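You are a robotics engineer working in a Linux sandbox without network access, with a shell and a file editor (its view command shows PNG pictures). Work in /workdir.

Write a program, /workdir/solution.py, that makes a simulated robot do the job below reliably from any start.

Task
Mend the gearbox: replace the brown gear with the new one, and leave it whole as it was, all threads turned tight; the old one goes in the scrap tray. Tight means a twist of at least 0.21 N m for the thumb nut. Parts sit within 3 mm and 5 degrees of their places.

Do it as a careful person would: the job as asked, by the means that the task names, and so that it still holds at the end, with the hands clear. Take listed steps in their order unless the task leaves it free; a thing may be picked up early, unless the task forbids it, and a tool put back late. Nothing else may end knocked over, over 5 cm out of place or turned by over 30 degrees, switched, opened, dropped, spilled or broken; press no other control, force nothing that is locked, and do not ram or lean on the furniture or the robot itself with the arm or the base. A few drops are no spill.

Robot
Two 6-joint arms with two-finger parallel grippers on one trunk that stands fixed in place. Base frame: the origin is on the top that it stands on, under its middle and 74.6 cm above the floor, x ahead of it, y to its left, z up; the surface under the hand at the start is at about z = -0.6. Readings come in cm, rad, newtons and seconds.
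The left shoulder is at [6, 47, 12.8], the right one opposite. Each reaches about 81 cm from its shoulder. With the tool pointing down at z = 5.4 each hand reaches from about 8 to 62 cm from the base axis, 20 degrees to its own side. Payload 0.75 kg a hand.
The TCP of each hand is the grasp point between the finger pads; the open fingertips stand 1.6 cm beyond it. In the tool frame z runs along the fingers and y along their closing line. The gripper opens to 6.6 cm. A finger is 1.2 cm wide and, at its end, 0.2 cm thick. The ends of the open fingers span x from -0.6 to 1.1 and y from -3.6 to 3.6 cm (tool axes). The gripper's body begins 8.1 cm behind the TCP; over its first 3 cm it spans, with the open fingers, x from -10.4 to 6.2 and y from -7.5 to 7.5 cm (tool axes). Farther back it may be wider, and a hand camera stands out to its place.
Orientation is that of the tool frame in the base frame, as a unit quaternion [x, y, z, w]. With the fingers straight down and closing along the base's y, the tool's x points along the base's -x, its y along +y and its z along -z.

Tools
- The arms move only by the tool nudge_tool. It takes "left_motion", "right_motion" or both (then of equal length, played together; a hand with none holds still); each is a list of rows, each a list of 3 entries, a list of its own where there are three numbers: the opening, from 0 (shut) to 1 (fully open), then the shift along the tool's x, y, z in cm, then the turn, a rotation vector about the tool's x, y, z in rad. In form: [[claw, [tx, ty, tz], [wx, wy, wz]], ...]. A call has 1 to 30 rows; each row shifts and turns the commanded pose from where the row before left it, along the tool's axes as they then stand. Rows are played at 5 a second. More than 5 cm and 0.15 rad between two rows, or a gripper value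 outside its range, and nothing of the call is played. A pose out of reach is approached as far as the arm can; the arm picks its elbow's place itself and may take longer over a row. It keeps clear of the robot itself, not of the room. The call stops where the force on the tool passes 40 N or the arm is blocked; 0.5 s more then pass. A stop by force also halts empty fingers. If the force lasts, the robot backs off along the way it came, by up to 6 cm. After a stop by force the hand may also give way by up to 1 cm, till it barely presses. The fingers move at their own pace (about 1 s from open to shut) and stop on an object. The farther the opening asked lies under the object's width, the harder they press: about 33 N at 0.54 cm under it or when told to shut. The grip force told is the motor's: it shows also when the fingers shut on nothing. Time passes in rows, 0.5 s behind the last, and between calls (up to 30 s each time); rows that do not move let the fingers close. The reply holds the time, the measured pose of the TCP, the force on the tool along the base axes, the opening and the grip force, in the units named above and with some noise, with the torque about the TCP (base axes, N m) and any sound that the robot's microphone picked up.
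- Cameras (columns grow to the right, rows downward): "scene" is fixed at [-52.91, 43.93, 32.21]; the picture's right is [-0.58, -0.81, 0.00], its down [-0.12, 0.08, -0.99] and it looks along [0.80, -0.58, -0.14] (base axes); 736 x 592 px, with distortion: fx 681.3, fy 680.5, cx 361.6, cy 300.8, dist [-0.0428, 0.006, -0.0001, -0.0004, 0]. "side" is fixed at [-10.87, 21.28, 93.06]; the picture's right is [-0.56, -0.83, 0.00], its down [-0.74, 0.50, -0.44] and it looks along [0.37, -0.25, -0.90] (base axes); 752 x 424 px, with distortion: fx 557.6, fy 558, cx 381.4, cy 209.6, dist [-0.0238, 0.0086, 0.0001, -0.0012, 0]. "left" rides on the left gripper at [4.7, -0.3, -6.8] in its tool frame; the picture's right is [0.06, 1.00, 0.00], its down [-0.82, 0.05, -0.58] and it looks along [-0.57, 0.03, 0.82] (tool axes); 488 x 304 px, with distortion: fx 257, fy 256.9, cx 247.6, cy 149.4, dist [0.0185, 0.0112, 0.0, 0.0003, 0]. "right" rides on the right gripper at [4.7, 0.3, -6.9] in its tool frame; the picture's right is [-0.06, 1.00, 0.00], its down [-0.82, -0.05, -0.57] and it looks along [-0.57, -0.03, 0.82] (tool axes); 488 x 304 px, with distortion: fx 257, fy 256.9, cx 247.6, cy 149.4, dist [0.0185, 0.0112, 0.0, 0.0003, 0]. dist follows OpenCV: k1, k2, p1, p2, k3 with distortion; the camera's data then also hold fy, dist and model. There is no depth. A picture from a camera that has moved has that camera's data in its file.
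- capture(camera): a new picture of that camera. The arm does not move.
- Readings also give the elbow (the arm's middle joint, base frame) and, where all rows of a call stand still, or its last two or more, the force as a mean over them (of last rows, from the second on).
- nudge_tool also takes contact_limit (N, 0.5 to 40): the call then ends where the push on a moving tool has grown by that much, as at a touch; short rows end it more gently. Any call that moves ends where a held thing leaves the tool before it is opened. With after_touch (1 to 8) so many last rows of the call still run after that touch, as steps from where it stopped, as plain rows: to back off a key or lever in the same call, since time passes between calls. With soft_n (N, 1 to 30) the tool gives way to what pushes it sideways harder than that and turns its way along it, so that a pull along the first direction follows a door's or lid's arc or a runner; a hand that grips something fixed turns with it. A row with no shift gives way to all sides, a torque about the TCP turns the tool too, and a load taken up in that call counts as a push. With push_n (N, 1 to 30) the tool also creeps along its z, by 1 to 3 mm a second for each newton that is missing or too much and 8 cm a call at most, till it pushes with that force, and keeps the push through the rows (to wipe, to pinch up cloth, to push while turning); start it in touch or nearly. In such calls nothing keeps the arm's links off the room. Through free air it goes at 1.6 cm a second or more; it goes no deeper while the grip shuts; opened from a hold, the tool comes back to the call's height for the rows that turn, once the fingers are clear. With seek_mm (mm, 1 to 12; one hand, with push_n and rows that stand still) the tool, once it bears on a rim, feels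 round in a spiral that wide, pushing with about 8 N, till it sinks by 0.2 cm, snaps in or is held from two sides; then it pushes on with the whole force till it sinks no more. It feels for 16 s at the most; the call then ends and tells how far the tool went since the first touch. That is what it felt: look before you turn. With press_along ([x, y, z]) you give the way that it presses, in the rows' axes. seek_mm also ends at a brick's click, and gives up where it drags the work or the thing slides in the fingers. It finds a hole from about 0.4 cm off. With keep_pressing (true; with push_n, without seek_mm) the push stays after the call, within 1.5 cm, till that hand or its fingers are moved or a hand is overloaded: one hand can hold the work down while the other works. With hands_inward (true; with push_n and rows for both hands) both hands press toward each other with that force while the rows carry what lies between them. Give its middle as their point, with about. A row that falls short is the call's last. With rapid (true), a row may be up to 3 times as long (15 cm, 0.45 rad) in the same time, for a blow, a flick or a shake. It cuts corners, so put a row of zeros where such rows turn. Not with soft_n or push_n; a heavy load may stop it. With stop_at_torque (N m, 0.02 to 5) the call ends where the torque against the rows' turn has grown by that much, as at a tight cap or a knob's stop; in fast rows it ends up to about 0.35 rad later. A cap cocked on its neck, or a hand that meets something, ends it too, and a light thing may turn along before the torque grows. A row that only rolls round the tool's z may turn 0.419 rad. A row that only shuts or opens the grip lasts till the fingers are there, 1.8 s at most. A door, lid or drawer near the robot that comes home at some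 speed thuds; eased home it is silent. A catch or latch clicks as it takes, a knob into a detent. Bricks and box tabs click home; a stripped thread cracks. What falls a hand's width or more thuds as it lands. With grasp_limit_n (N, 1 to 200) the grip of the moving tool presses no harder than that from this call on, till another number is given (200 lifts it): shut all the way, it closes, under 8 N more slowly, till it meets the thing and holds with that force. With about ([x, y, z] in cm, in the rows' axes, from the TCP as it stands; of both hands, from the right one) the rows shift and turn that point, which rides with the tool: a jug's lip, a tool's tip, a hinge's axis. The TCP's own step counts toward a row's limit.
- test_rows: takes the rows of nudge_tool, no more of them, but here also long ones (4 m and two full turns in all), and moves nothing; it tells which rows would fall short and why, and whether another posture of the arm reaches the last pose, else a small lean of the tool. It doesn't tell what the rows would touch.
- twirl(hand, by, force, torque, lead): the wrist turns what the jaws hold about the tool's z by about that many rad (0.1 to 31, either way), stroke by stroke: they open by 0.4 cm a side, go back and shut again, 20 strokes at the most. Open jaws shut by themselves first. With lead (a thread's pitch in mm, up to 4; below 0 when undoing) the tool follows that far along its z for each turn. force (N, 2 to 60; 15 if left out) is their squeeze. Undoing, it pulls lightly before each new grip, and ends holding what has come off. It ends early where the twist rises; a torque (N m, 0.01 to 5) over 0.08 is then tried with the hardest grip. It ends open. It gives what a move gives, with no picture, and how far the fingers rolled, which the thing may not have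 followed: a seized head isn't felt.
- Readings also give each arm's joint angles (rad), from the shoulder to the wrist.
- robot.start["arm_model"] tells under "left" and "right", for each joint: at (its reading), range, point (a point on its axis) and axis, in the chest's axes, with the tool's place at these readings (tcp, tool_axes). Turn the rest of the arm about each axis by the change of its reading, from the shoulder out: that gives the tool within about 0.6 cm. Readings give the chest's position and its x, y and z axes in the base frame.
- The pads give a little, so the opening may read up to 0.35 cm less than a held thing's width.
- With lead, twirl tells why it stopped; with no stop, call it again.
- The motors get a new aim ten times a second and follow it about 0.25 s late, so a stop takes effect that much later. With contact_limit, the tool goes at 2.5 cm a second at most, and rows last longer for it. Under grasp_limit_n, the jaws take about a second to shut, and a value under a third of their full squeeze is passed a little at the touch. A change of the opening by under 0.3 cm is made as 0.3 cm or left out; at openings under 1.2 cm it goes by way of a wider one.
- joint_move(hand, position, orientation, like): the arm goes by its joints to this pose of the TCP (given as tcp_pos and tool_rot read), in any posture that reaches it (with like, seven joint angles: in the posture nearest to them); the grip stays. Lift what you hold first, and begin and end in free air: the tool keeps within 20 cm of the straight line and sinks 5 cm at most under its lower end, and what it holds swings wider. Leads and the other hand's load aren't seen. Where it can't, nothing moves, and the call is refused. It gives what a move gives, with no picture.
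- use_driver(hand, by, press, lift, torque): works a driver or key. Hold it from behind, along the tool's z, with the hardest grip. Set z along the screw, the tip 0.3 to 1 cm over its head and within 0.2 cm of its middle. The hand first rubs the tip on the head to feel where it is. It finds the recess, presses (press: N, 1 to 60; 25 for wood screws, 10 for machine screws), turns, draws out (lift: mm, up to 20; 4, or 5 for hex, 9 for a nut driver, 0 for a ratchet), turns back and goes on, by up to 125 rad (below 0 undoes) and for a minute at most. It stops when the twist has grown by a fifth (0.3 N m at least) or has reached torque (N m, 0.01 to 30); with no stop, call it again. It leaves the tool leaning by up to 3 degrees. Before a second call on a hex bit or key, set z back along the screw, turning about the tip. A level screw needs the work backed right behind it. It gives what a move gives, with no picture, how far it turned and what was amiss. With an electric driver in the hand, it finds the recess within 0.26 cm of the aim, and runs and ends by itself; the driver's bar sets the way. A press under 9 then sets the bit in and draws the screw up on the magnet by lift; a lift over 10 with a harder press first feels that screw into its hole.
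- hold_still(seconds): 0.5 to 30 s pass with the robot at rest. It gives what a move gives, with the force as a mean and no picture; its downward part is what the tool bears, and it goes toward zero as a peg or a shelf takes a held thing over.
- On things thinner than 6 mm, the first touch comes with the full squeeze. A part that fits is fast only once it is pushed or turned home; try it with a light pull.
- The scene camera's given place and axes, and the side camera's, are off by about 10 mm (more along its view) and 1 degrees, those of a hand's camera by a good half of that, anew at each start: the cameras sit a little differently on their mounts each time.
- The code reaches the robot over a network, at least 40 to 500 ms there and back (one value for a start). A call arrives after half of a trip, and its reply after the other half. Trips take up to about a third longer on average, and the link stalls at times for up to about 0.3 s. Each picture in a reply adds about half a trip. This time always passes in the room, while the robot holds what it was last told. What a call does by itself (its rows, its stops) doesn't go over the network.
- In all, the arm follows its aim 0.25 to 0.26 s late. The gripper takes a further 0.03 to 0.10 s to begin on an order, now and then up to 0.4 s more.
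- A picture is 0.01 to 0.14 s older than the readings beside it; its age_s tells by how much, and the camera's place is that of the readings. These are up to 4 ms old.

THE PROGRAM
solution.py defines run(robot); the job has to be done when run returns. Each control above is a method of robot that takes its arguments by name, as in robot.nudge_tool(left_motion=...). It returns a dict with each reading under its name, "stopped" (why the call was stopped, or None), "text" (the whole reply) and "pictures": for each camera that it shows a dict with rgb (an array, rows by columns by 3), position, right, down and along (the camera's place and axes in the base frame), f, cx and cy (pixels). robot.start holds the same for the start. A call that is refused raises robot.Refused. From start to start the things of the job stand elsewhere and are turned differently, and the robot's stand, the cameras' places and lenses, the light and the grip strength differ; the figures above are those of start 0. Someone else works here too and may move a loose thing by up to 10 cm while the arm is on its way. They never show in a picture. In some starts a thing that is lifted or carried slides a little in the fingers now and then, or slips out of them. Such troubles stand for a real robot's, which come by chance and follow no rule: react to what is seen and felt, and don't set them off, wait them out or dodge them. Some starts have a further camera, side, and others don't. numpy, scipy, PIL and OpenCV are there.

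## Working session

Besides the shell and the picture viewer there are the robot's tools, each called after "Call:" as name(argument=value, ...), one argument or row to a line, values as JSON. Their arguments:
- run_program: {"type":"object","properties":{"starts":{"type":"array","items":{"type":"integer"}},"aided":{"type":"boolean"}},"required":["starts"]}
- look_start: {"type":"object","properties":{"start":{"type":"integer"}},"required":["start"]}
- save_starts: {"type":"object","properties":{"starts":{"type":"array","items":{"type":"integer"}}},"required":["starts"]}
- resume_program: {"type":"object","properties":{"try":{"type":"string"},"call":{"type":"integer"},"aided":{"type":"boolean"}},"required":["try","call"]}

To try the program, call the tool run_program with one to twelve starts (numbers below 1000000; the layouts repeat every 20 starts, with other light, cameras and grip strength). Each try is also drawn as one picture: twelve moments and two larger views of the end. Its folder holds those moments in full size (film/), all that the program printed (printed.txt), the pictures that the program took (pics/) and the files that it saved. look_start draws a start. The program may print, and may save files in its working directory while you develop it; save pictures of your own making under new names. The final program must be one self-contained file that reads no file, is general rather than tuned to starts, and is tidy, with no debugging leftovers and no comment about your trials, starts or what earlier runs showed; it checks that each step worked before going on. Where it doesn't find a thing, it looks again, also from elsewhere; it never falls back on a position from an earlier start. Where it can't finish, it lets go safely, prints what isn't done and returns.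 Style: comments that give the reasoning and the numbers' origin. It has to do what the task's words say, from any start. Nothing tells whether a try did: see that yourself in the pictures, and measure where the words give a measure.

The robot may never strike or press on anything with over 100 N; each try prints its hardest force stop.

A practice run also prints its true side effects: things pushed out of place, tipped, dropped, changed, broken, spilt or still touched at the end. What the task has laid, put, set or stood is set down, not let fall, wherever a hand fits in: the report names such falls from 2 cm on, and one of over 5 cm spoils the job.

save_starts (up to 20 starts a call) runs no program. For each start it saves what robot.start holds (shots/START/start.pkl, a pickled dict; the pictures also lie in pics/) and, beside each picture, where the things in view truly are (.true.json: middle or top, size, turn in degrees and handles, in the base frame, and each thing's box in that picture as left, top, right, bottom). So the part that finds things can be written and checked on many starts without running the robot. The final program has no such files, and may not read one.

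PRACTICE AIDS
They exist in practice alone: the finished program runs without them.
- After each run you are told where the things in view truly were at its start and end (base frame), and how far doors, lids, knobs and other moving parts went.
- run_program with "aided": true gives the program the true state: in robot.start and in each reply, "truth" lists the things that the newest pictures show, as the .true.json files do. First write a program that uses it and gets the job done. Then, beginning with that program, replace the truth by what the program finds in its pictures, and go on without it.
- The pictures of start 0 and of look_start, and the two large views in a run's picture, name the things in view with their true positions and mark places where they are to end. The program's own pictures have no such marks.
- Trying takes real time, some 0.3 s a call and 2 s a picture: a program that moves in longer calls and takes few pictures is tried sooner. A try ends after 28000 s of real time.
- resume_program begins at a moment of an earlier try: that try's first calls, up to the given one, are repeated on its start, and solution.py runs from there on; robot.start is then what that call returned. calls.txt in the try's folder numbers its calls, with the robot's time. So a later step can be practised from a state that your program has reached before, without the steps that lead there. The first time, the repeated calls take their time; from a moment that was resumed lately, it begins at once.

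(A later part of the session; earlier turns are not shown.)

```bash
cd /workdir/dev/src; cat 10_math.py 20_shape.py 25_parts.py
```

```text
import copy

import cv2
import numpy as np
from scipy import ndimage
from scipy.spatial.transform import Rotation

# ----------------------------------------------------------------------------
# Poses are 4 x 4 matrices. Lengths are in cm, angles in rad.
# ----------------------------------------------------------------------------

DEG = np.pi / 180
DOWN = np.diag([-1.0, 1.0, -1.0, 1.0])  # fingers down, closing along y
inv = np.linalg.inv
norm = np.linalg.norm


def pose(position=(0, 0, 0), turn=(0, 0, 0)):
    """A pose from a position and a rotation vector."""
    result = np.eye(4)
    result[:3, :3] = cv2.Rodrigues(np.array(turn, float))[0]
    result[:3, 3] = position
    return result


def upright(x=0.0, y=0.0, z=0.0, yaw=0.0):
    return pose((x, y, z), (0, 0, yaw))


def turn_of(frame):
    return Rotation.from_matrix(frame[:3, :3]).as_rotvec()


def yaw_of(frame):
    """Heading, read off the y axis so that it also serves a downward tool."""
    return np.arctan2(-frame[0, 1], frame[1, 1])


def tilt_of(frame):
    return np.arccos(np.clip(frame[2, 2], -1, 1))


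def gap(goal, now):
    """The shift and the turn, along the outer axes, from one pose to another."""
    return np.r_[goal[:3, 3] - now[:3, 3], turn_of(goal[:3, :3] @ now[:3, :3].T)]


def nudged(frame, step):
    """The reverse of gap."""
    result = pose(turn=step[3:]) @ frame
    result[:3, 3] = frame[:3, 3] + step[:3]
    return result


def raised(frame, by):
    return upright(z=by) @ frame


def carry(frame, points):
    return np.asarray(points, float) @ frame[:3, :3].T + frame[:3, 3]


def wrap(angle, period=2 * np.pi):
    return (angle + period / 2) % period - period / 2


def unit(vectors):
    return vectors / np.maximum(norm(vectors, axis=-1, keepdims=True), 1e-9)


def levelled(frame):
    return upright(*frame[:3, 3], yaw_of(frame))


def lattice(*axes):
    """All combinations of the given coordinates, one point to a row."""
    return np.stack(np.meshgrid(*axes, indexing="ij"), -1).reshape(-1, len(axes))
# ----------------------------------------------------------------------------
# Shapes: unions of convex solids, whose outlines are matched to the pictures.
# ----------------------------------------------------------------------------

TABLE, BLUE, RED, YELLOW, BROWN, WHITE, STEEL, BLACK, HOLE, FINGER, SHEEN, UNSURE = range(12)

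# Typical RGB of each material in a hand camera, with the table's grey as 1.
COLOURS = np.array([
    (1.0, 1.0, 1.0), (0.42, 0.75, 1.02), (1.65, 0.45, 0.43), (1.55, 1.35, 0.3),
    (0.95, 0.62, 0.33), (1.8, 1.8, 1.7), (1.6, 1.6, 1.6), (0.42, 0.42, 0.42),
    (0.15, 0.15, 0.15), (0.25, 0.25, 0.25), (0.52, 0.52, 0.52), (1.0, 1.0, 1.0)])


def lathe(material, profile, x=0.0, y=0.0, sides=24):
    """A round solid from its (radius, height) profile, bottom first."""
    angles = np.arange(sides) * 2 * np.pi / sides
    return material, np.array([
        np.c_[x + r * np.cos(angles), y + r * np.sin(angles), np.full(sides, z)]
        for r, z in profile])


def rod(material, radius, low, high, x=0.0, y=0.0, sides=16):
    return lathe(material, [(radius, low), (radius, high)], x, y, sides)


def prism(material, corners, low, high):
    return material, np.array([np.c_[corners, np.full(len(corners), z)] for z in (low, high)])


def block(material, half_x, half_y, low, high, x=0.0, y=0.0, bevel=0.0):
    """A box; a bevel stands in for its rounded top and bottom edges."""
    signs = np.array([(1, 1), (-1, 1), (-1, -1), (1, -1)])
    levels = [(0, low), (0, high)]
    if bevel:
        levels = [(bevel, low), (0, low + bevel), (0, high - bevel), (bevel, high)]
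    return material, np.array([
        np.c_[signs * (half_x - inset, half_y - inset) + (x, y), np.full(4, z)]
        for inset, z in levels])


def bore(radius, height, x=0.0):
    """A bore's two mouths, as dark films on the faces."""
    return [rod(HOLE, radius, z - 0.004, z + 0.004, x) for z in (0, height)]


class Shape:
    """Convex solids, each given as a material and a stack of vertex rings."""

    def __init__(self, solids):
        vertices, planes, edges, self.first_face = [], [], [], []
        for number, (_, rings) in enumerate(solids):
            levels, sides = rings.shape[:2]
            v0, f0 = len(vertices), len(planes)
            self.first_face.append(f0)
            vertices.extend(rings.reshape(-1, 3))
            middle = rings.mean((0, 1))
            faces = [rings[0], rings[-1]]
            for level in range(levels):
                for side in range(sides):
                    after, before = (side + 1) % sides, (side - 1) % sides
                    here, wall = v0 + level * sides, f0 + 2 + level * sides
                    below = wall - sides + side if level else f0
                    above = wall + side if level < levels - 1 else f0 + 1
                    edges.append((here + side, here + after, below, above, number))
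                    if level < levels - 1:
                        faces.append(np.r_[rings[level, [side, after]],
                                           rings[level + 1, [after, side]]])
                        edges.append((here + side, here + sides + side, wall + before, above, number))
            for face in faces:
                centre = face.mean(0)
                normal = unit(np.cross(face - centre, np.roll(face, -1, 0) - centre).sum(0))
                normal *= np.sign(normal @ (centre - middle))
                planes.append(np.r_[normal, normal @ centre])
        self.vertices, self.planes, self.edges = map(np.array, (vertices, planes, edges))
        self.materials = np.array([material for material, _ in solids])
        self.middles = np.array([rings.mean((0, 1)) for _, rings in solids])
        self.low, self.high = self.vertices.min(0), self.vertices.max(0)

    def outline(self, eye):
        """The edges between a face turned to the eye and one turned away."""
        front = self.planes[:, :3] @ eye > self.planes[:, 3]
        return self.edges[front[self.edges[:, 2]] != front[self.edges[:, 3]]]

    def cast(self, eye, rays):
        """For each ray the depth of its first hit (inf for none) and the solid hit."""
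        depth, solid = np.full(len(rays), np.inf), np.zeros(len(rays), int)
        with np.errstate(divide="ignore", invalid="ignore"):
            a, b = (self.low - eye) / rays, (self.high - eye) / rays
            near = np.minimum(a, b).max(1) < np.maximum(a, b).min(1)
            if near.any():
                slope = (self.planes[:, :3] @ rays[near].T).astype(np.float32)
                reach = (self.planes[:, 3] - self.planes[:, :3] @ eye).astype(np.float32)[:, None] / slope
                enter = np.maximum.reduceat(np.where(slope < 0, reach, -np.inf), self.first_face)
                leave = np.minimum.reduceat(np.where(slope >= 0, reach, np.inf), self.first_face)
                enter[(enter > leave) | (leave < 0)] = np.inf
                depth[near], solid[near] = enter.min(0), enter.argmin(0)
        return depth, solid

    def distance(self, points):
        """How far outside the points lie, at least."""
        rough = np.maximum(self.low - points, points - self.high).max(1)
        if rough.min() > 5:
            return rough
        outside = self.planes[:, :3] @ points.T - self.planes[:, 3:]
        return np.maximum.reduceat(outside, self.first_face).min(0)
# ----------------------------------------------------------------------------
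# The parts, as measured in close pictures. The work frame is the gearbox's:
# on the table under the bar's middle, x from the wheel's end to the other.
# A part's own frame is in the middle of its foot.
# ----------------------------------------------------------------------------

STUD_X, PINION_X, GEAR_X, LARGE_X = 10.8, -5.5, -1.45, 4.6
GEAR_Z, BAR_Z, NUT_Z, WHEEL_Z = 1.4, 3.95, 4.95, 5.2  # the seats
PIN_TOP, STUD_TOP, SQUARE_TOP = 4.7, 5.95, 6.7
PINION_TEETH, GEAR_TEETH, LARGE_TEETH = 12, 20, 28
NUT_REST = 5.7  # where a loose nut lies on its stud's chamfer
PITCH = 0.125  # of the studs' M8 thread
TRAY_FLOOR = 0.4


def gear_solids(material, teeth, hub=1.1, phase=0.0):
    radius = teeth * 0.25 / 2  # module 2.5 mm
    tooth = [(radius - 0.35, -0.25, 0), (radius + 0.218, -0.073, 0),
             (radius + 0.218, 0.073, 0), (radius - 0.35, 0.25, 0)]
    return [rod(material, radius - 0.285, 0, 1.2, sides=teeth), rod(material, hub, 1, 2.4, sides=24)] + [
        prism(material, carry(upright(yaw=2 * np.pi * (k + phase) / teeth), tooth)[:, :2], 0, 1.2)
        for k in range(teeth)]


def finger(side, mask=False):
    """A finger in the tool's frame when shut: its dark pad and its lighter front face.

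    As a mask it is whole and a millimetre stouter, to cover all that it may hide.
    """
    signs = np.array([(-1, -1, 0), (1, -1, 0), (1, 1, 0), (-1, 1, 0)])
    wedge = np.array([[(-0.123, -0.01, 1.465), (0.86, -0.01, 1.465), (0.86, 0.144, 1.465), (-0.123, 0.144, 1.465)],
                      [(-2.539, 0.633, -5), (2.146, 0.633, -5), (2.236, 2.849, -5), (-2.539, 2.849, -5)]])
    solids = [(UNSURE, [signs * (1.85, 0.75, 0) + (0.05, 1.35, -3.1), signs * (2.95, 1.2, 0) + (0.35, 1.9, -5.3)])]
    if mask:
        solids += [(UNSURE, wedge + 0.1 * (signs + (0, 0, 1)))]
    else:
        solids += [(FINGER, wedge[:, [0, 1, 1, 0]] + (signs + 1) * (0, 0.002, 0)),
                   (SHEEN, wedge[:, [1, 1, 2, 2]] + (signs - 1) * (0.002, -0.002, 0))]
    return Shape([(material, np.multiply(rings, (1, side, 1))) for material, rings in solids])


def hand_points(opening):
    """Balls (x, y, z, radius) round a hand's corners, in the tool's frame."""
    half = opening / 2
    right = [(x, half + y, z, radius) for xs, ys, z, radius in (
        ((-0.15, 0.9), (0.1,), 1.45, 0.1), ((-0.7, 1.2), (0.1, 0.75), 0, 0.2),
        ((-1.5, 1.6), (0.3, 1.6), -2, 0.3), ((-2.7, 2.8), (0.6, 2.9), -5, 0.5)) for x in xs for y in ys]
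    right += [(x, y, z, 0.8) for xs, ys, zs in (
        ((-2.6, 2.6), (1.5, 4.5, 7.5), (-8.1, -11)),  # the rail
        ((3.5, 6.2), (1.2,), (-6.5, -9)),  # the camera
        ((-7, -10.4), (2.2,), (-10, -14)),  # the bracket opposite
        ((-3, 3), (3,), (-20,))) for x in xs for y in ys for z in zs]  # the wrist
    return np.r_[right, np.multiply(right, (1, -1, 1, 1))]


FINGERS = [finger(-1), finger(1)]
FINGER_MASKS = [finger(-1, True), finger(1, True)]
TIP = 1.5  # from the TCP to the fingertips
PAD = 0.33  # the middle of the fingertips along the tool's x

# In the base frame: the leaning mast, as wide as the controller keeps clear of it,
# and the arms' feet.
STAND = Shape(
    [rod(UNSURE, 5.2, -1, 5.5), (UNSURE, rod(UNSURE, 4.7, 0, 45)[1] + [[(0, 0, 0)], [(-15, 0, 0)]])]
    + [block(UNSURE, 16.5, 10.7, -1, 2.0, 1, y) for y in (-47, 47)]
    + [block(UNSURE, 14.0, 7.0, 0, 16.0, -1, y) for y in (-47, 47)])
# From the middle of its lower edge; it leans back by 27 degrees, taken as 22 here.
LEAFLET = Shape([(UNSURE, np.array([block(UNSURE, 23, 10.0, 0, 0, y=9.5)[1][0],
                                    block(UNSURE, 23, 2.5, 27, 27, y=13)[1][0]]))])
PLATE = Shape(
    [block(BLUE, 12.98, 4.79, 0, 1.0, bevel=0.1), block(BLUE, 15.18, 1.17, 0, 0.35)]
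    + [rod(UNSURE, 0.6, 0.3, 0.65, x) for x in (-14.1, 14.1)]
    + [rod(UNSURE, 0.87, 1, BAR_Z, x) for x in (-STUD_X, STUD_X)]
    + [lathe(STEEL, [(0.4, BAR_Z), (0.4, STUD_TOP - 0.13), (0.3, STUD_TOP)], x) for x in (-STUD_X, STUD_X)]
    + [rod(UNSURE, 0.4, 1, PIN_TOP, x) for x in (GEAR_X, LARGE_X)]
    + [rod(UNSURE, 0.7, 1, GEAR_Z, GEAR_X)])
# Steel is light only where it faces up; elsewhere it mirrors the table.
BAR = Shape([block(TABLE, 12.19, 1.28, 0, 0.99), block(STEEL, 12.2, 1.295, 0.9, 1.0, bevel=0.04)]
            + [bore(0.76 if x == PINION_X else 0.464, 1.0, x)[1] for x in (-STUD_X, PINION_X, GEAR_X, LARGE_X, STUD_X)])
BAR_ON_EDGE = Shape([block(TABLE, 12.19, 1.28, 0.01, 0.99), block(STEEL, 12.2, 0.04, 0, 1.0, y=1.255)])
NUT = Shape([rod(BLACK, 1.495, 0.47, 1.7, sides=12), rod(BLACK, 0.9, 0, 0.6), *bore(0.42, 1.7)])
WHEEL = Shape([lathe(RED, [(2.34, 1.645), (2.595, 1.9), (2.595, 2.5), (2.34, 2.757)], sides=40),
               block(RED, 1.25, 1.25, 0, 2.0),
               lathe(BLACK, [(0.695, 2.7), (0.695, 5.0), (0.495, 5.21)], 1.7)])
OLD_GEAR = Shape(gear_solids(BROWN, GEAR_TEETH))
NEW_GEAR = Shape(gear_solids(YELLOW, GEAR_TEETH))
LARGE_GEAR = Shape(gear_solids(WHITE, LARGE_TEETH, phase=0.5))
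PINION = Shape(gear_solids(YELLOW, PINION_TEETH, 1.0, 0.5) + [rod(UNSURE, 0.72, 2.4, SQUARE_TOP - GEAR_Z)])
TRAY = Shape([block(UNSURE, 6.5, 0.15, 0, 2.5, y=y) for y in (-4.85, 4.85)]
             + [block(UNSURE, 0.15, 5.0, 0, 2.5, x=x) for x in (-6.35, 6.35)]
             + [block(TABLE, 6.4, 4.9, 0, TRAY_FLOOR)])


class Part:
    """A thing and where it is believed to be: in the work frame, or in a hand."""

    def __init__(self, name, shape, period, seat=None, entry=0.0, grip_height=0.0, grip_width=0.0, waist=0.0):
        self.name, self.shape = name, shape
        self.period = period  # the turn after which it looks the same
        line = np.linspace(shape.low, shape.high, 25)[:, 0]
        points = np.r_[shape.vertices, lattice(line, shape.high[1] * np.array((-1, 1)), (0,))]
        points = points[shape.distance(points) < 0.05]
        self.skin = points[np.unique(points.round(), axis=0, return_index=True)[1]]  # a centimetre apart
        self.seat = seat  # its pose in the whole gearbox
        self.entry = entry  # the height of the top of what it is put over
        self.grip_height, self.grip_width = grip_height, grip_width  # for the fingertips
        self.waist = waist  # the height at which it is widest
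        self.local, self.holder = seat, None

    @property
    def place(self):
        return self.holder.tool @ self.local if self.holder else self.local

    @place.setter
    def place(self, frame):
        self.local = inv(self.holder.tool) @ frame if self.holder else frame

    @property
    def looks(self):
        return BAR_ON_EDGE if self.shape is BAR and self.place[2, 1] > 0.7 else self.shape

    @property
    def middle(self):
        return np.array([0, 0, min(self.shape.high[2] / 2, 2.0)])

    def lowest(self, place):
        return carry(place, self.shape.vertices)[:, 2].min()

    def spins(self, place):
        """Poses round the part's axis, so close together that a fit finds the true one from them."""
        count = 3 if self.period < 1 else 12
        return [place @ upright(yaw=wrap(k * self.period / count, self.period)) for k in range(count)]

    def pass_to(self, holder):
        frame = self.place
        if self.holder:
            self.holder.load = None
        if holder:
            holder.load = self
        self.holder = holder
        self.place = frame

    def near_seat(self, height):
        """Whether it is on its pin, less than this far above its seat."""
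        shift = self.place[:3, 3] - self.seat[:3, 3]
        return norm(shift[:2]) < 0.4 and -0.4 < shift[2] < height
```

```bash
cd /workdir/dev/src; cat 30_view.py 35_fit.py 40_arm.py
```

```text
# ----------------------------------------------------------------------------
# Pictures
# ----------------------------------------------------------------------------

def features(rgb):
    """Log brightness and two hue axes: shadows change only the first."""
    red, green, blue = np.moveaxis(rgb, -1, 0)
    total = red + green + blue + 0.25  # the offset calms the grain of dark pixels
    return np.stack([0.3 * np.log(total), 1.5 * (red - blue) / total,
                     (2 * green - red - blue) / total], -1)


LOOKS = features(COLOURS)


class View:
    """One picture and its camera."""

    def __init__(self, picture):
        self.rgb = np.asarray(picture["rgb"], np.float32)
        self.size = np.array(self.rgb.shape[1::-1])
        self.focal = np.array([picture["f"], picture.get("fy", picture["f"])])
        self.centre = np.array([picture["cx"], picture["cy"]])
        self.lens = np.array(picture.get("dist", np.zeros(5)), float)
        axes = np.array([picture["right"], picture["down"], picture["along"]]).T
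        self.camera = pose(picture["position"], turn_of(axes))
        self.features = None

    def balance(self, bodies, grey):
        """Scale the colours so that the table is (1, 1, 1); grey serves if too little of it shows."""
        pixels = lattice(np.arange(0, self.size[0], 8), np.arange(0, self.size[1], 8))
        colours = self.rgb[pixels[:, 1], pixels[:, 0]]
        light = colours.mean(1)
        keep = ((self.cast(bodies, pixels)[0] < 0) & (np.ptp(colours, axis=1) < 0.35 * light)
                & (norm(self.on_level(pixels, 0) - self.camera[:3, 3], axis=1) < self.camera[2, 3] + 12))
        if keep.sum() > 40:
            # The darkest pixels are shade, and the lighter ones may be the leaflet.
            low, high = np.percentile(light[keep], (25, 60))
            grey = np.maximum(np.median(colours[keep & (light >= low) & (light <= high)], 0), 10)
        self.show(self.rgb / grey)
        return grey

    def show(self, rgb):
        self.rgb = rgb.astype(np.float32)
        self.features = features(cv2.GaussianBlur(self.rgb, (0, 0), 0.7))

    def mask(self, material):
        """The pixels of a material's hue; red, brown and yellow lie 28 degrees apart."""
        hue, typical = self.features[..., 1:], LOOKS[material, 1:]
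        if material == BLACK:
            return (self.features[..., 0] < 0.3 * np.log(2.0)) & (norm(hue, axis=2) < 0.12)
        share = hue @ typical / (typical @ typical)
        spread = (30 if material == BLUE else 14) * DEG
        return (share > 0.45) & (unit(hue) @ unit(typical) > np.cos(spread))

    def project(self, points):
        """Pixels of points that are given in the camera's frame."""
        flat = np.clip(points[..., :2] / np.maximum(points[..., 2:], 0.2), -2.5, 2.5)
        x, y = flat[..., :1], flat[..., 1:]
        k1, k2, p1, p2, k3 = self.lens
        r2 = x * x + y * y
        flat = flat * (1 + r2 * (k1 + r2 * (k2 + r2 * k3)) + 2 * p1 * y + 2 * p2 * x) + r2 * (p2, p1)
        return flat * self.focal + self.centre

    def pixels_of(self, points):
        return self.project(carry(inv(self.camera), points))

    def rays(self, pixels):
        """Rays in the camera's frame, of depth 1."""
        matrix = np.diag([*self.focal, 1.0])
        matrix[:2, 2] = self.centre
        flat = cv2.undistortPoints(np.array(pixels, float).reshape(-1, 1, 2), matrix, self.lens)
        return np.c_[flat[:, 0], np.ones(len(flat))]

    def on_level(self, pixels, height):
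        """Where the pixels' rays meet a level plane (far off if they do not)."""
        rays = self.rays(pixels) @ self.camera[:3, :3].T
        reach = (height - self.camera[2, 3]) / np.minimum(rays[:, 2:], -1e-3)
        return self.camera[:3, 3] + rays * reach

    def inside(self, pixels, margin=2):
        return ((pixels > margin) & (pixels < self.size - 1 - margin)).all(-1)

    @staticmethod
    def sample(image, pixels):
        return cv2.remap(image, pixels.astype(np.float32), None, cv2.INTER_LINEAR,
                         borderMode=cv2.BORDER_REPLICATE)

    def cast(self, bodies, pixels):
        """Body number (-1: none), solid, material and depth seen at each pixel.

        A body is a shape with its pose in the camera's frame.
        """
        count = len(pixels)
        body, solid = np.full(count, -1), np.zeros(count, int)
        material, depth = np.full(count, TABLE), np.full(count, np.inf)
        rays = self.rays(pixels) if count else np.zeros((0, 3))
        for number, (shape, place) in enumerate(bodies):
            reach, hit = shape.cast(inv(place)[:3, 3], rays @ place[:3, :3])
            nearer = reach < depth
            body[nearer], solid[nearer], depth[nearer] = number, hit[nearer], reach[nearer]
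            material[nearer] = shape.materials[hit[nearer]]
        return body, solid, material, depth

    def covered(self, bodies):
        """A mask of the pixels on or right beside the bodies."""
        pixels = lattice(np.arange(1, self.size[1], 3), np.arange(1, self.size[0], 3))[:, ::-1]
        mask = (self.cast(bodies, pixels)[0] >= 0).reshape(-1, (self.size[0] + 1) // 3)
        return cv2.resize(ndimage.binary_dilation(mask, iterations=2).astype(np.float32), self.size.tolist())


class Outline:
    """Points on the visible outline of some bodies, and the edges found near them."""

    def __init__(self, view, bodies, chosen, reach):
        """Search reach pixels to either side of the chosen bodies' outlines."""
        spacing = 3.0 if reach < 6 else 5.0
        pieces = [self.trace(view, number, *bodies[number], spacing) for number in chosen]
        body, solid, points, pixels, normals, depth = map(np.concatenate, zip(*pieces))
        within = view.cast(bodies, pixels - 0.6 * normals)
        keep = (within[0] == body) & ((within[1] == solid) | (abs(within[3] - depth) < 0.1))
        body, solid, points, pixels, normals, depth, inner = (
            values[keep] for values in (body, solid, points, pixels, normals, depth, within[2]))
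        # An edge counts where two unlike materials meet, each wider than the blur.
        deeper = view.cast(bodies, pixels - 2.2 * normals)[2]
        _, _, outer, behind = view.cast(bodies, pixels + 0.6 * normals)
        farther = view.cast(bodies, pixels + 2.2 * normals)[2]
        contrast = LOOKS[inner] - LOOKS[outer]
        keep = ((deeper == inner) & (farther == outer) & (behind > depth - 0.3)
                & (inner != UNSURE) & (outer != UNSURE) & (norm(contrast, axis=1) > 0.12))
        self.body, self.solid, self.points, self.pixels, self.normals, self.inner, self.outer = (
            values[keep] for values in (body, solid, points, pixels, normals, inner, outer))
        self.offsets, self.weights = np.zeros(0), np.zeros(0)
        if keep.any():
            self.search(view, contrast[keep], reach)
        self.found = self.pixels + self.normals * self.offsets[:, None]

    @staticmethod
    def trace(view, number, shape, place, spacing):
        edges = shape.outline(inv(place)[:3, 3])
        ends = view.project(carry(place, shape.vertices))[edges[:, :2]]
        lengths = np.minimum(norm(ends[:, 1] - ends[:, 0], axis=1), 900) + 1e-9
        total = np.cumsum(lengths)
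        marks = np.arange(spacing / 2, total[-1] if len(total) else 0, spacing)
        index = np.searchsorted(total, marks)
        share = 1 - (total[index] - marks) / lengths[index]
        edges = edges[index]
        first, second = shape.vertices[edges[:, 0]], shape.vertices[edges[:, 1]]
        points = first + share[:, None] * (second - first)
        seen = carry(place, points)
        pixels = view.project(seen)
        along = unit(view.project(carry(place, points + 0.01 * unit(second - first))) - pixels)
        normals = along[:, ::-1] * (1, -1)
        inward = view.project(carry(place, points + 0.01 * (shape.middles[edges[:, 4]] - points))) - pixels
        normals *= -np.sign((normals * inward).sum(1))[:, None]
        keep = view.inside(pixels, 4) & (seen[:, 2] > 1)
        return [values[keep] for values in (
            np.full(len(points), number), edges[:, 4], points, pixels, normals, seen[:, 2])]

    def search(self, view, contrast, reach):
        step = 0.5 if reach < 10 else 1.0
        offsets = np.arange(-reach - 2, reach + 2 + step / 2, step)
        lines = self.pixels[:, None] + offsets[:, None] * self.normals[:, None]
        # Where the hue differs, trust it rather than the shading.
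        coloured = norm(contrast[:, 1:], axis=1) > 0.2
        aim = contrast * np.where(coloured[:, None], (0.3, 1, 1), 1)
        profile = (view.sample(view.features, lines) * aim[:, None]).sum(2)
        profile /= (aim * contrast).sum(1)[:, None]
        blur = max(0.7, reach / 10)
        fall = -ndimage.gaussian_filter1d(profile, blur / step, order=1, mode="nearest") / step
        fall *= 2.5 * np.hypot(blur, 1.2)  # now about 1 at an edge of the expected contrast
        peaks = (fall >= np.roll(fall, 1, 1)) & (fall > np.roll(fall, -1, 1)) & (abs(offsets) <= reach)
        merit = np.where(peaks, np.minimum(fall, 0.9), 0) * np.exp(-0.7 * (offsets / reach) ** 2)
        best = merit.argmax(1)
        rows = np.arange(len(best))
        self.offsets = offsets[best]
        self.weights = np.clip((fall[rows, best] - 0.2) / 0.3, 0, 1) * peaks[rows, best]
        # Ratios shift a blurred edge to its darker side; the plain colours do not.
        near = np.arange(-2.5, 2.6, 0.5)
        for _ in range(2):
            lines = self.pixels[:, None] + (self.offsets[:, None] + near)[..., None] * self.normals[:, None]
            colours = view.sample(view.rgb, lines)
            change = colours[:, :2].mean(1) - colours[:, -2:].mean(1)
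            change -= 0.7 * coloured[:, None] * change.mean(1, keepdims=True)
            slope = np.maximum(-np.diff((colours * change[:, None]).sum(2)), 0) ** 2 + 1e-12
            self.offsets = self.offsets + slope @ (near[:-1] + 0.25) / slope.sum(1)

    def seen(self, places):
        """The points in the camera's frame, with the bodies at these places."""
        places = np.asarray(places)[self.body]
        return np.einsum("nij,nj->ni", places[:, :3, :3], self.points) + places[:, :3, 3]

    def misfit(self, view, places):
        """Each point's distance from its edge in pixels, and how that changes.

        The change is per shift and per turn of the point about the camera,
        along the camera's axes.
        """
        seen = self.seen(places)
        error = ((self.found - view.project(seen)) * self.normals).sum(1)
        across = self.normals * view.focal / seen[:, 2:]
        pull = np.c_[across, -(across * seen[:, :2]).sum(1) / seen[:, 2]]
        return error, np.c_[pull, np.cross(seen, pull)]
class Fit:
    """The move that lays some bodies' outline on a picture's edges.

    information is what the edges tell about that move, hits the number of outline
    points that met an edge, and share their part of all that should have. holes
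    is that share for the hole that fits worst.
    """

    def __init__(self, view, bodies, chosen, doubt, pixels, move=np.eye(4)):
        """doubt is the move's covariance, in the camera's frame; the search begins pixels wide."""
        prior, self.move = inv(doubt), move

        def places():
            return [self.move @ place if k in chosen else place for k, (_, place) in enumerate(bodies)]

        for reach in [reach for reach in (32, 20, 12, 7) if reach < 1.6 * pixels] + [4, 2.5]:
            outline = Outline(view, [(body[0], place) for body, place in zip(bodies, places())], chosen, reach)
            for round_ in range(5):
                error, change = outline.misfit(view, places())
                # Single points are good to 0.3 px, but neighbours share their errors.
                weights = outline.weights / (1 + (error / max(reach / (1 + round_), 0.8)) ** 2) ** 2
                weighed = change.T * weights / max(reach / 4, 0.7) ** 2
                self.information = weighed @ change
                step = np.linalg.solve(self.information + prior, weighed @ error - prior @ self.step)
                self.move = pose(step[:3], step[3:]) @ self.move
        met = outline.weights * (abs(outline.misfit(view, places())[0]) < 0.9)
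        self.hits, self.share = met.sum(), met.sum() / max(len(met), 1)
        self.merit = self.hits * self.share ** 3
        mouths = [met[outline.solid == solid] for solid in set(outline.solid[outline.inner == HOLE])]
        self.holes = min((mouth.mean() for mouth in mouths if len(mouth) > 7), default=1)
        self.outline = outline  #DBG

    @property
    def step(self):
        return np.r_[self.move[:3, 3], turn_of(self.move)]
# ----------------------------------------------------------------------------
# The arms
# ----------------------------------------------------------------------------

class Trouble(Exception):
    """A step did not work."""


class Chain:
    """An arm's kinematics, from robot.start["arm_model"]."""

    JOINTS = [0, 1, 3, 4, 5, 6]  # the third reading is a dummy

    def __init__(self, start, side):
        model = start["arm_model"][side]
        chest = pose(start["chest position"], turn_of(np.array(start["chest axes"]).T))
        self.zero = np.array(model["at"])[self.JOINTS]
        self.limits = np.array(model["range"])[self.JOINTS]
        self.points = carry(chest, model["point"])[self.JOINTS]
        self.axes = unit(np.array(model["axis"])[self.JOINTS]) @ chest[:3, :3].T
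        self.home = chest @ pose(model["tcp"], turn_of(np.array(model["tool_axes"]).T))

    def forward(self, joints):
        """The tool's pose and its Jacobian."""
        link, axes, points = np.eye(4), [], []
        for axis, point, angle in zip(self.axes, self.points, joints - self.zero):
            axes.append(link[:3, :3] @ axis)
            points.append(carry(link, point))
            hinge = pose(turn=axis * angle)
            hinge[:3, 3] = point - hinge[:3, :3] @ point
            link = link @ hinge
        tool = link @ self.home
        return tool, np.c_[np.cross(axes, tool[:3, 3] - points), axes].T

    def inverse(self, goal, joints):
        for _ in range(15):
            tool, jacobian = self.forward(joints)
            step = np.linalg.lstsq(jacobian, gap(goal, tool), rcond=1e-5)[0]
            joints = joints + step * min(1, 0.4 / (abs(step).max() + 1e-12))
            if abs(step).max() < 1e-5:
                break
        return joints


class Arm:
    """One arm, commanded by where its fingers truly are in the work frame."""

    STRETCHED = 0.62  # the controller does not straighten the elbow much further
    OPEN = 6.6

    def __init__(self, cell, side, first_state):
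        self.cell, self.side = cell, side
        self.outward = 1 if side == "left" else -1
        self.chain = Chain(cell.robot.start, side)
        # This arm's share of the cell's error state.
        bounds = first_state + np.array([0, 6, 8, 11, 17, 23])
        self.offsets, self.sag, self.foot, self.mount, self.play = map(slice, bounds, bounds[1:])
        # The fingertips are off by millimetres though the wrist is off by degrees,
        # so the errors of the first three joints must mostly make up for the wrist's.
        levers = self.chain.forward(self.chain.zero)[1][:3]
        self.coupling = np.eye(6)
        self.coupling[:3, 3:] = -0.8 * np.linalg.solve(levers[:, :3], levers[:, 3:])
        self.mounts = []  # the camera's given pose on the tool, once per picture
        self.lag = np.zeros(6)  # commanded less measured joint angles
        self.opening = self.OPEN
        self.load, self.held_width = None, 0.0  # the part in the fingers
        self.berth = 0.8  # extra room for the stand; it grows if the controller wants more
        self.grey = 100.0  # the table's colour in the last picture
        self.read(cell.robot.start)
        self.played_at = self.joints

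    def read(self, reply):
        side = self.side
        self.reading = pose(reply[side + "_tcp_pos"], Rotation.from_quat(reply[side + "_tool_rot"]).as_rotvec())
        # The pose is told more finely than the joint angles are.
        self.joints = self.chain.inverse(self.reading, np.array(reply[side + "_joint angles"])[Chain.JOINTS])
        self.width, self.squeeze = reply[side + "_grip_width"], reply[side + "_grasp_force"]
        self.force, self.torque = np.array(reply[side + "_wrist_force"]), np.array(reply[side + "_torque"])

    def bend(self, joints, state):
        """True less measured joint angles: zero errors, and sag that grows with the lever."""
        levers = self.chain.forward(joints)[1][2, 1:3] / 40
        return self.coupling @ state[self.offsets] + np.r_[0, state[self.sag] * levers, 0, 0, 0]

    def true_tool(self, joints, state):
        tool = self.chain.forward(joints + self.bend(joints, state))[0]
        return nudged(inv(upright(*state[:4])) @ pose(state[self.foot]) @ tool, state[self.play])

    def true_mount(self, state):
        given = np.median(self.mounts, 0)
        return pose(given[:3], given[3:]) @ pose(state[self.mount][:3], state[self.mount][3:])

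    @property
    def tool(self):
        return self.true_tool(self.joints, self.cell.state)

    @property
    def slack(self):
        """How far each joint trails its command through friction.

        Measured by reversing the joints in small steps; the shoulder's grows with its load.
        """
        lever = abs(self.chain.forward(self.joints)[1][2, 1])
        return np.array([5.0, 0.25 * lever, 6.5, 2.0, 0.0, 4.0]) * 1e-3

    def joints_for(self, goal, near):
        state = self.cell.state
        goal = pose(-state[self.foot]) @ self.cell.work @ nudged(goal, -state[self.play])
        joints = self.chain.inverse(goal, near)
        return joints - self.bend(joints, state)

    def posture(self, goal):
        """The joint angles, elbow up, that reach a pose with some room left; else None."""
        outer = self.cell.work @ goal
        first, last = self.chain.axes[[0, 5], 2]  # up or down, in the model's own posture
        bearing = [np.arctan2(*(frame[:2, 3] - self.chain.points[0, :2])[::-1]) for frame in (self.chain.home, outer)]
        swing = wrap(bearing[1] - bearing[0])
        roll = yaw_of(outer) - yaw_of(self.chain.home) - swing
        seed = np.array([self.chain.zero[0] + swing / first, 0.2, 1.6, 0, 1.35, self.chain.zero[5] + roll / last])
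        joints = self.joints_for(goal, seed)
        joints[5] = wrap(joints[5])
        room = np.minimum(joints - self.chain.limits[:, 0], self.chain.limits[:, 1] - joints).min()
        missed = abs(gap(goal, self.true_tool(joints, self.cell.state))).max()
        return joints if room > 0.08 and joints[2] > self.STRETCHED and missed < 0.02 else None

    def play_rows(self, commands, rest=1, **options):
        """Send commanded joint angles as rows; gives whether a stop that was asked for came."""
        before = self.chain.forward(self.joints + self.lag)[0]
        rows = []
        for joints in list(commands) + [commands[-1]] * rest:
            after = self.chain.forward(joints)[0]
            step = inv(before) @ after
            rows.append([float(np.clip(self.opening / self.OPEN, 0, 1)),
                         step[:3, 3].round(4).tolist(), turn_of(step).round(5).tolist()])
            before = after
        for first in range(0, len(rows), 30):
            reply = self.cell.call("nudge_tool", **{self.side + "_motion": rows[first:first + 30]}, **options)
            stopped, short = reply["stopped"], "out of reach" in reply["text"]
            # After either, the controller commands the pose that the arm has got to.
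            self.lag = np.zeros(6) if stopped or short else commands[min(first + 29, len(commands) - 1)] - self.joints
            if self.load and self.width < self.held_width - 0.7:
                lost = self.load
                lost.pass_to(None)
                raise Trouble("the %s slipped out of the fingers" % lost.name)
            if short:
                self.berth += 0.5
                raise Trouble("the %s arm fell short of its way" % self.side)
            if stopped and not {"stop_at_torque", "seek_mm"} & set(options):
                raise Trouble("the %s arm met something" % self.side)
            if stopped:
                return True
        return False

    def move(self, goals, pace=3.0, turn=0.115, free=True, rest=1, **options):
        """Go along straight lines through the goals, pace cm and turn rad a row at most.

        Each joint's command leads by its slack in the way that it moves. In free
        air no joint can trail by more, which keeps the reckoned lag honest.
        """
        corners = [self.tool] + list(np.reshape(goals, (-1, 4, 4)))
        steps = [gap(b, a) for a, b in zip(corners, corners[1:])]
        costs = np.array([max(norm(s[:3]) / pace, norm(s[3:]) / turn, 1e-6) for s in steps])
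        total = np.cumsum(costs)
        speeds = np.ones(int(np.ceil(total[-1])))
        if len(speeds) > 1:
            speeds = np.r_[0.5, speeds[1:], 0.55, 0.2]  # ease in and out
        began = joints = self.joints
        lag, slack, commands = self.lag, self.slack, []
        for mark in np.cumsum(speeds) / speeds.sum() * total[-1]:
            leg = min(np.searchsorted(total, mark), len(steps) - 1)
            share = 1 - (total[leg] - mark) / costs[leg]
            target = self.joints_for(nudged(corners[leg], steps[leg] * share), joints)
            change = target - joints
            lag = lag + np.clip(abs(change) / 1e-3, 0, 1) ** 2 * (np.sign(change) * slack - lag)
            lag, joints = np.clip(lag, -slack, slack), target
            commands.append(joints + lag)
        if abs(self.lag).max() > 0.03:
            commands.insert(0, self.joints)  # first let go of a push
        _before = self.joints, self.lag  #DBG
        stopped = self.play_rows(commands, rest, **options)
        dbg_joints(self, _before, commands, free and not stopped)  #DBG
        if free and not stopped:
            dragged = (self.joints - began) * np.sign(lag) > 0.05
            self.lag = np.where(dragged, np.sign(lag) * self.slack, np.clip(self.lag, -self.slack, self.slack))
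        return stopped

    def settle(self, goal, within=0.07, height=0.2, tries=6):
        """Creep up to a pose in free air; gives whether it got there.

        The wrist joints stick and then jump, so small shifts are left to the others.
        """
        for attempt in range(tries + 1):
            error = gap(goal, self.tool)
            square = norm(error[3:]) < 0.9 * DEG
            done = square and norm(error[:2]) < within and abs(error[2]) < height
            if done or attempt == tries:
                dbg("settle", attempt, error[:3], error[3:] / DEG)  #DBG
                return done
            if not square or norm(error[:3]) > 0.8:
                self.move(goal, pace=1.0)
                continue
            change = np.linalg.solve(self.chain.forward(self.joints)[1][:3, :3],
                                     self.cell.work[:3, :3] @ error[:3])
            lag = self.lag.copy()
            worth = abs(change) > np.minimum((0.0007, 0.001, 0.0015), 0.99 * abs(change).max())
            lag[:3] = np.where(worth, change + np.sign(change) * self.slack[:3], lag[:3])
            _before = self.joints, self.lag  #DBG
            self.play_rows([self.joints + lag])
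            dbg_joints(self, _before, [_before[0] + lag], True)  #DBG
            self.lag = np.clip(self.lag, -self.slack, self.slack)

    def seek(self, force=4, width=6):
        """Press truly downward and spiral, up to width mm out, till the load drops in."""
        self.move(self.tool)
        now, lower = (self.chain.forward(self.joints_for(raised(self.tool, by), self.joints))[0] for by in (0, -1))
        way = unit((inv(now) @ lower)[:3, 3]).tolist()
        self.play_rows([self.joints + self.lag], 2, push_n=force, seek_mm=width, press_along=way)
        self.lag = np.zeros(6)

    def wider(self, width):
        """An opening that leaves 9 mm to either side of a thing."""
        return min(width + 1.8, self.OPEN)

    def grip(self, opening):
        self.opening = opening
        self.play_rows([self.joints + self.lag])
        self.held_width = self.width

    def release(self):
        """Open the fingers. If a push was left over, the hand springs aside; bring it back."""
        tool = self.tool
        self.load.pass_to(None)
        self.grip(self.wider(self.width))
        self.lag = np.zeros(6)
        if norm((self.tool - tool)[:2, 3]) > 0.3:
            dbg("SPRANG", (self.tool - tool)[:3, 3])  #DBG
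            self.settle(tool, 0.2, 0.3, 4)
```

```bash
cd /workdir/dev/src; cat 50_cell.py 55_find.py
```

```text
# ----------------------------------------------------------------------------
# What is known about the work place
# ----------------------------------------------------------------------------

class Cell:
    """The arms, the parts, and a Kalman filter over the robot's own errors.

    The state holds the gearbox's place (x, y, z, yaw) and, for each arm, its
    joints' zero errors, its sag, its foot, its camera's seat and a rest ("play") that is
    valid only near the present posture. Every picture of the gearbox refines it.
    """

    # The task's figures: degrees at the wrist, millimetres at the fingertips, and
    # for a camera's seat half a degree and some millimetres, more along its view.
    ARM_DOUBT = np.r_[[0.012] * 3, 0.06, 0.025, 0.06, 0.005, 0.005, [0.3] * 3, 0.35, 0.35, 1.1, [0.01] * 3]
    PLAY = np.array([0.04, 0.04, 0.06, 0.004, 0.004, 0.002])  # what the error model leaves over
    SURPRISE = np.array([0.4, 0.4, 0.2, 0.01, 0.01, 0.01])  # and what it may, at its worst
    BLUR = np.diag(np.r_[[0.015] * 3, [0.001] * 3] ** 2)  # no picture is better than this
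    FIRST_DOUBT = np.diag(np.r_[4, 4, 0.7, 0.15, np.tile(np.r_[ARM_DOUBT, PLAY], 2)] ** 2)

    def __init__(self, robot):
        self.robot = robot
        self.state = np.zeros(50)
        self.doubt = self.FIRST_DOUBT.copy()
        self.arms = [Arm(self, "left", 4), Arm(self, "right", 27)]
        turn = 2 * np.pi
        self.wheel = Part("hand wheel", WHEEL, turn, upright(PINION_X, 0, WHEEL_Z), SQUARE_TOP, 1.5, 4.95, 2.2)
        self.nuts = [Part("thumb nut", NUT, turn / 12, upright(x, 0, NUT_Z), STUD_TOP, 0.45, 2.7, 1.1)
                     for x in (-STUD_X, STUD_X)]
        self.bar = Part("bridge bar", BAR, turn, upright(0, 0, BAR_Z), SQUARE_TOP, 0.2, 2.55, 0.5)
        self.old, self.new = (
            Part(name, shape, turn / GEAR_TEETH, upright(GEAR_X, 0, GEAR_Z), PIN_TOP, 1.45, 2.05, 0.8)
            for name, shape in (("brown gear", OLD_GEAR), ("new gear", NEW_GEAR)))
        self.new.local = None
        self.pinion = Part("pinion", PINION, turn / PINION_TEETH, upright(PINION_X, 0, GEAR_Z))
        self.large = Part("large gear", LARGE_GEAR, turn / LARGE_TEETH, upright(LARGE_X, 0, GEAR_Z))
        self.tray, self.leaflet = Part("scrap tray", TRAY, np.pi), Part("leaflet", LEAFLET, turn)
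        self.plate = Part("plate", PLATE, turn, np.eye(4))
        self.parts = []  # filled once the gearbox is found

    @property
    def work(self):
        """The work frame in the robot's base frame."""
        return upright(*self.state[:4])

    def call(self, name, **arguments):
        try:
            reply = getattr(self.robot, name)(**arguments)
        except self.robot.Refused as refusal:
            raise Trouble("a move was refused: %s" % refusal) from refusal
        dbg_reply(name, reply)  #DBG
        for arm in self.arms:
            arm.read(reply)
            self.fade_play(arm, arm.joints)
        return reply

    def fade_play(self, arm, joints):
        kept = np.exp(-norm(joints - arm.played_at) / 0.5)
        arm.played_at = joints
        self.state[arm.play] *= kept
        self.doubt[arm.play] *= kept
        self.doubt[:, arm.play] *= kept
        self.doubt[arm.play, arm.play] += (1 - kept ** 2) * np.diag(self.PLAY ** 2)

    def snap(self, arm):
        """A picture from a hand, with its camera's pose in the work frame."""
        view = View(self.robot.capture(camera=arm.side)["pictures"][arm.side])
        mount = inv(arm.reading) @ view.camera
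        arm.mounts.append(np.r_[mount[:3, 3], turn_of(mount)])
        view.arm, view.joints, view.width = arm, arm.joints, arm.width
        view.camera = self.camera_of(view, self.state)
        arm.grey = view.balance(self.bodies(view)[0], arm.grey)
        dbg_view(view)  #DBG
        return view

    @staticmethod
    def camera_of(view, state):
        return view.arm.true_tool(view.joints, state) @ view.arm.true_mount(state)

    def bodies(self, view, fingers=FINGER_MASKS, without=()):
        """All that the view should show, in the camera's frame, and each part's number."""
        to_camera, to_tool = inv(view.camera), inv(view.arm.true_mount(self.state))
        parts = [part for part in self.parts if part.local is not None and part not in without]
        bodies = [(shape, to_tool @ upright(y=side * view.width / 2)) for shape, side in zip(fingers, (-1, 1))]
        bodies += [(STAND, to_camera @ inv(self.work))] + [(part.looks, to_camera @ part.place) for part in parts]
        return bodies, {part: 3 + k for k, part in enumerate(parts)}

    def clearance(self, points, without=()):
        """How far the points are from all that stands on the table."""
        things = [(STAND, inv(self.work))] + [
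            (part.shape, part.local) for part in self.parts
            if part.local is not None and not part.holder and part not in without]
        return np.min([shape.distance(carry(inv(place), points)) for shape, place in things], 0)

    def learn(self, view, bodies, chosen, camera_for, starts, widest=18, need=0.6):
        """One filter step from bodies whose pose camera_for(state) is relative to.

        starts are guesses at how the bodies are displaced, in the camera's frame;
        edges are sought up to widest pixels from there.
        Gives the share of their outline that met an edge, or 0 if it was too little.
        """
        camera, own = camera_for(self.state), slice(view.arm.offsets.start, view.arm.play.stop)
        change = np.zeros((6, len(self.state)))
        for k in np.r_[:4, own]:
            moved = inv(camera_for(self.state + 1e-4 * np.eye(len(self.state))[k])) @ camera
            change[:, k] = np.r_[moved[:3, 3], turn_of(moved)] / 1e-4
        sway = np.c_[np.diag((0.9, 0.9, 0.45)) / view.camera[2, 3], [(0, 1, 0), (-1, 0, 0), (0, 0, 0.5)]]

        def match(state_doubt):
            doubt = change @ state_doubt @ change.T + self.BLUR
            pixels = 3 * view.focal[0] * np.sqrt(np.trace(sway @ doubt @ sway.T))
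            fits = [Fit(view, bodies, chosen, doubt, np.clip(pixels, 5, widest), start) for start in starts]
            return max(fits, key=lambda result: result.merit), state_doubt, doubt

        best, state_doubt, doubt = match(self.doubt)
        if best.share < 0.9:
            # An edge that is missed may lie beyond the search, if the filter is too sure.
            humbler = self.doubt.copy()
            humbler[view.arm.play, view.arm.play] += np.diag(self.SURPRISE ** 2)
            second = match(humbler)
            if second[0].hits > best.hits + 12 and second[0].share > best.share + 0.1:
                dbg("SURPRISE", best.hits, best.share)  #DBG
                best, state_doubt, doubt = second
        dbg("learn", chosen, "hits %.0f share %.2f" % (best.hits, best.share), best.step[:3], best.step[3:] / DEG)  #DBG
        if best.hits < 25 or best.share < need:
            return 0
        view.__dict__.setdefault("drawn", []).append(best.outline)  #DBG
        gain = state_doubt @ change.T @ inv(doubt)
        self.state += gain @ best.step
        self.doubt = state_doubt - gain @ (doubt - inv(inv(doubt) + best.information)) @ gain.T
        view.camera = self.camera_of(view, self.state)
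        return best.share

    def learn_mount(self, arm, views):
        """The fingers ride with the camera, so their outline tells how it is seated.

        In the mean of several pictures they alone stay sharp. The crease between their
        faces, half of all the points, shows only in some lights.
        """
        views = [view for view in views if view.arm is arm]
        view = copy.copy(views[0])
        view.show(np.mean([view.rgb for view in views], 0))
        fingers = self.bodies(view, FINGERS)[0][:2]
        return self.learn(view, fingers, [0, 1], arm.true_mount, [spot_fingers(view, fingers)], 5, 0.4)

    def learn_arm(self, view, also=(), guesses=(np.eye(4),)):
        """The plate is screwed down, so its outline tells where the camera is."""
        bodies, numbers = self.bodies(view)
        return self.learn(view, bodies, [numbers[part] for part in (self.plate, *also)],
                          lambda state: self.camera_of(view, state),
                          [inv(view.camera) @ guess @ view.camera for guess in guesses])

    def look(self, arm, also=()):
        view = self.snap(arm)
        self.learn_arm(view, also)
        return view

    def match(self, view, part, guess, shift, rise, tilt):
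        """Fit a part's outline from a guess with these doubts; gives the fit and the pose."""
        kept, part.place = part.local, guess
        bodies, numbers = self.bodies(view)
        part.local = kept
        # Shifts count along the work frame's axes, turns about the part's own.
        seen = bodies[numbers[part]][1]
        middle, axes = carry(seen, part.middle), seen[:3, :3]
        roll = tilt ** 2 if part is self.bar else tilt  # glare widens the bar just as a small roll would
        spread = np.block([[view.camera[:3, :3].T, np.cross(middle, axes.T).T], [np.zeros((3, 3)), axes]])
        spread = spread * (shift, shift, rise, roll, tilt, min(part.period / 6, 0.2))
        fit = Fit(view, bodies, [numbers[part]], spread @ spread.T, 2.5 * view.focal[0] * max(shift, rise) / middle[2])
        return fit, view.camera @ fit.move @ inv(view.camera) @ guess

    def locate(self, view, part, shift=0.3, rise=0.1, tilt=0.01, any_yaw=False, need=0.6):
        """Refine a part's pose within the given doubts; gives whether it is there."""
        guesses = part.spins(part.place) if any_yaw else [part.place]
        fit, place = max((self.match(view, part, guess, shift, rise, tilt) for guess in guesses),
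                         key=lambda result: result[0].merit)
        dbg_located(self, view, part, fit, place)  #DBG
        # Blur hides a third of a gear's outline, and its own shade half of a nut's. The holes
        # tell a nut's top from its bottom and how far along the bar lies; in the air they are not dark.
        there = fit.hits >= 12 and fit.share >= need * (0.65 if part.period < 1 else 1) and (
            part.holder or fit.holes > 0.3)
        if there:
            part.place = place
        return there
# ----------------------------------------------------------------------------
# Finding things whose place is not known
# ----------------------------------------------------------------------------

def blobs(view, mask, height, least, most):
    """The radius and middle of the largest discs that fit into the mask, if between least and most cm."""
    mask = cv2.morphologyEx(mask.astype(np.uint8), cv2.MORPH_CLOSE, np.ones((3, 3), np.uint8))
    inset = cv2.distanceTransform(np.pad(mask, 1), cv2.DIST_L2, 5)[1:-1, 1:-1].copy()
    found = []
    while inset.max() > 3:
        pixels, pixel = cv2.minMaxLoc(inset)[1::2]
        cv2.circle(inset, pixel, int(2 * pixels), 0, -1)
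        middle = view.on_level([pixel], height)[0]
        radius = pixels * carry(inv(view.camera), middle)[2] / view.focal[0]
        if least < radius < most:
            found.append((radius, middle[:2]))
    return found


def spot_fingers(view, fingers):
    """The shift, of all that a camera's seat allows, that lays the fingers best on their edges."""
    outline = Outline(view, fingers, [0, 1], 7)
    points = outline.seen([place for _, place in fingers])[::2]
    lighter = (outline.normals * np.sign(LOOKS[outline.outer, :1] - LOOKS[outline.inner, :1]))[::2]
    slopes = np.dstack(np.gradient(cv2.GaussianBlur(view.features[..., 0], (0, 0), 1.5))[::-1])
    slopes /= norm(slopes, axis=2, keepdims=True) + 0.015  # a faint edge counts nearly like a strong one
    across, best = np.arange(-1.2, 1.21, 0.08), []  # steps of two pixels
    for depth in np.arange(-3.2, 3.21, 0.16):
        shifts = lattice(across, across, (depth,))
        pixels = view.project(points + shifts[:, None])
        scores = ((view.sample(slopes, pixels) * lighter).sum(2) * view.inside(pixels)).sum(1)
        best.append((scores.max(), *shifts[scores.argmax()]))
    return pose(max(best)[1:])


def spot_gearbox(view):
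    """A score and a rough pose: a red wheel with a blue plate under it."""
    on_plate = lattice(np.arange(-12, 12.1), (-4.2, -3.4, 3.4, 4.2), (1.0,))
    beside = np.r_[lattice(np.arange(-12, 12.1), (-6.5, 6.5), (1.0,)),
                   lattice((-15, 15), np.arange(-4, 4.1), (1.0,))]
    points, signs = np.r_[on_plate, beside], np.r_[np.ones(len(on_plate)), -np.ones(len(beside))]
    blue, best = view.mask(BLUE).astype(np.float32), (0, np.eye(4))
    for _, middle in blobs(view, view.mask(RED), WHEEL_Z + 2.4, 0.9, 4)[:3]:
        frames = [upright(*middle + (x, y), 0, yaw * DEG) @ upright(-PINION_X)
                  for x, y, yaw in lattice((-1, 0, 1), (-1, 0, 1), range(0, 360, 4))]
        pixels = view.pixels_of([carry(frame, points) for frame in frames])
        scores = (view.sample(blue, pixels) * view.inside(pixels)) @ signs
        if scores.max() > best[0]:
            best = (scores.max(), frames[scores.argmax()])
    return best


class Mosaic:
    """Pictures laid on one level plane, without what is known to stand in them."""

    STEP = 0.2

    def __init__(self, cell, views, middle, radius, height, without=()):
        marks = np.arange(-radius, radius + 0.01, self.STEP)
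        self.points = (lattice(marks, marks, (height,)) + (*middle, 0)).reshape(len(marks), -1, 3)
        self.seen, self.light, self.edges = np.zeros((3, len(marks), len(marks)), np.float32)
        for view in views:
            taken = view.covered(cell.bodies(view, without=without)[0])
            seen = carry(inv(view.camera), self.points)
            pixels = view.project(seen)
            # Near and steep views are the sharper and the better placed.
            weight = np.minimum(1, (30 / norm(seen, axis=2)) ** 3) * view.inside(pixels, 4) * (seen[..., 2] > 1)
            weight = (weight * (view.sample(taken, pixels) < 0.1)).astype(np.float32)
            light = view.sample(view.features[..., 0] - np.float32(LOOKS[TABLE, 0]), pixels) / 0.3
            along_x, along_y = np.gradient(cv2.GaussianBlur(light, (0, 0), 0.6))
            slope = along_x + 1j * along_y
            # Squared, a slope keeps its direction but not its sign; a step of 4 % counts half.
            self.edges = self.edges + weight * slope ** 2 / (abs(slope) ** 2 + 0.04 ** 2)
            self.light += weight * np.clip(light, 0, 0.5)
            self.seen += weight
        self.edges, self.light = (values / (self.seen + 0.01) for values in (self.edges, self.light))
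        self.seen = self.seen / (self.seen + 0.01)

    def best(self, yaws, values, strips, score):
        """The best score and pose of a pattern of strips (x, y, half length, half width).

        values(yaw) is the map to be averaged over each strip; score turns the means into one.
        """
        size, best = len(self.seen), (-1, None)
        for yaw in yaws:
            turn = cv2.getRotationMatrix2D(((size - 1) / 2,) * 2, -yaw / DEG, 1)
            turned = cv2.warpAffine(np.dstack([values(yaw), self.seen]).astype(np.float32), turn, (size, size))
            means = []
            for strip in strips:
                x, y, half_x, half_y = np.round(np.divide(strip, self.STEP)).astype(int)
                sums = cv2.blur(turned, (2 * half_y + 1, 2 * half_x + 1), borderType=cv2.BORDER_CONSTANT)
                mean = sums[..., 0] / (0.85 * sums[..., 1] + 0.15)
                means.append(cv2.warpAffine(mean, np.float32([(1, 0, -y), (0, 1, -x)]), (size, size)))
            scores = score(*means)
            if scores.max() > best[0]:
                spot = (np.array(np.unravel_index(scores.argmax(), scores.shape)) - (size - 1) / 2) * self.STEP
                best = (scores.max(), upright(*self.points.mean((0, 1))[:2], 0, yaw) @ upright(*spot))
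        return best

    def rectangle(self, half_x, half_y):
        """An outline, be it lighter or darker than the table: steel shows either way."""
        def score(front, back, left, right):
            return (np.maximum([front, back, -left, -right], 0) + 0.1).prod(0) ** 0.25 - 0.1

        strips = [(sign * half_x, 0, 0.2, 0.85 * half_y) for sign in (1, -1)]
        strips += [(0, sign * half_y, 0.85 * half_x, 0.2) for sign in (1, -1)]
        return self.best(np.arange(0, 180, 2.5) * DEG, lambda yaw: (self.edges * np.exp(-2j * yaw)).real, strips, score)

    def white_edge(self, facing):
        """The leaflet's lower edge: 42 cm of paper with the darker table before it."""
        strips = [(0, 1.2, 21, 1.0), (0, -1.2, 21, 1.0), (0, 5, 21, 3.0)]
        return self.best(facing + np.arange(-60, 61, 3) * DEG, lambda yaw: self.light, strips,
                         lambda foot, before, face: np.minimum(foot, face + 0.1) - before)
```

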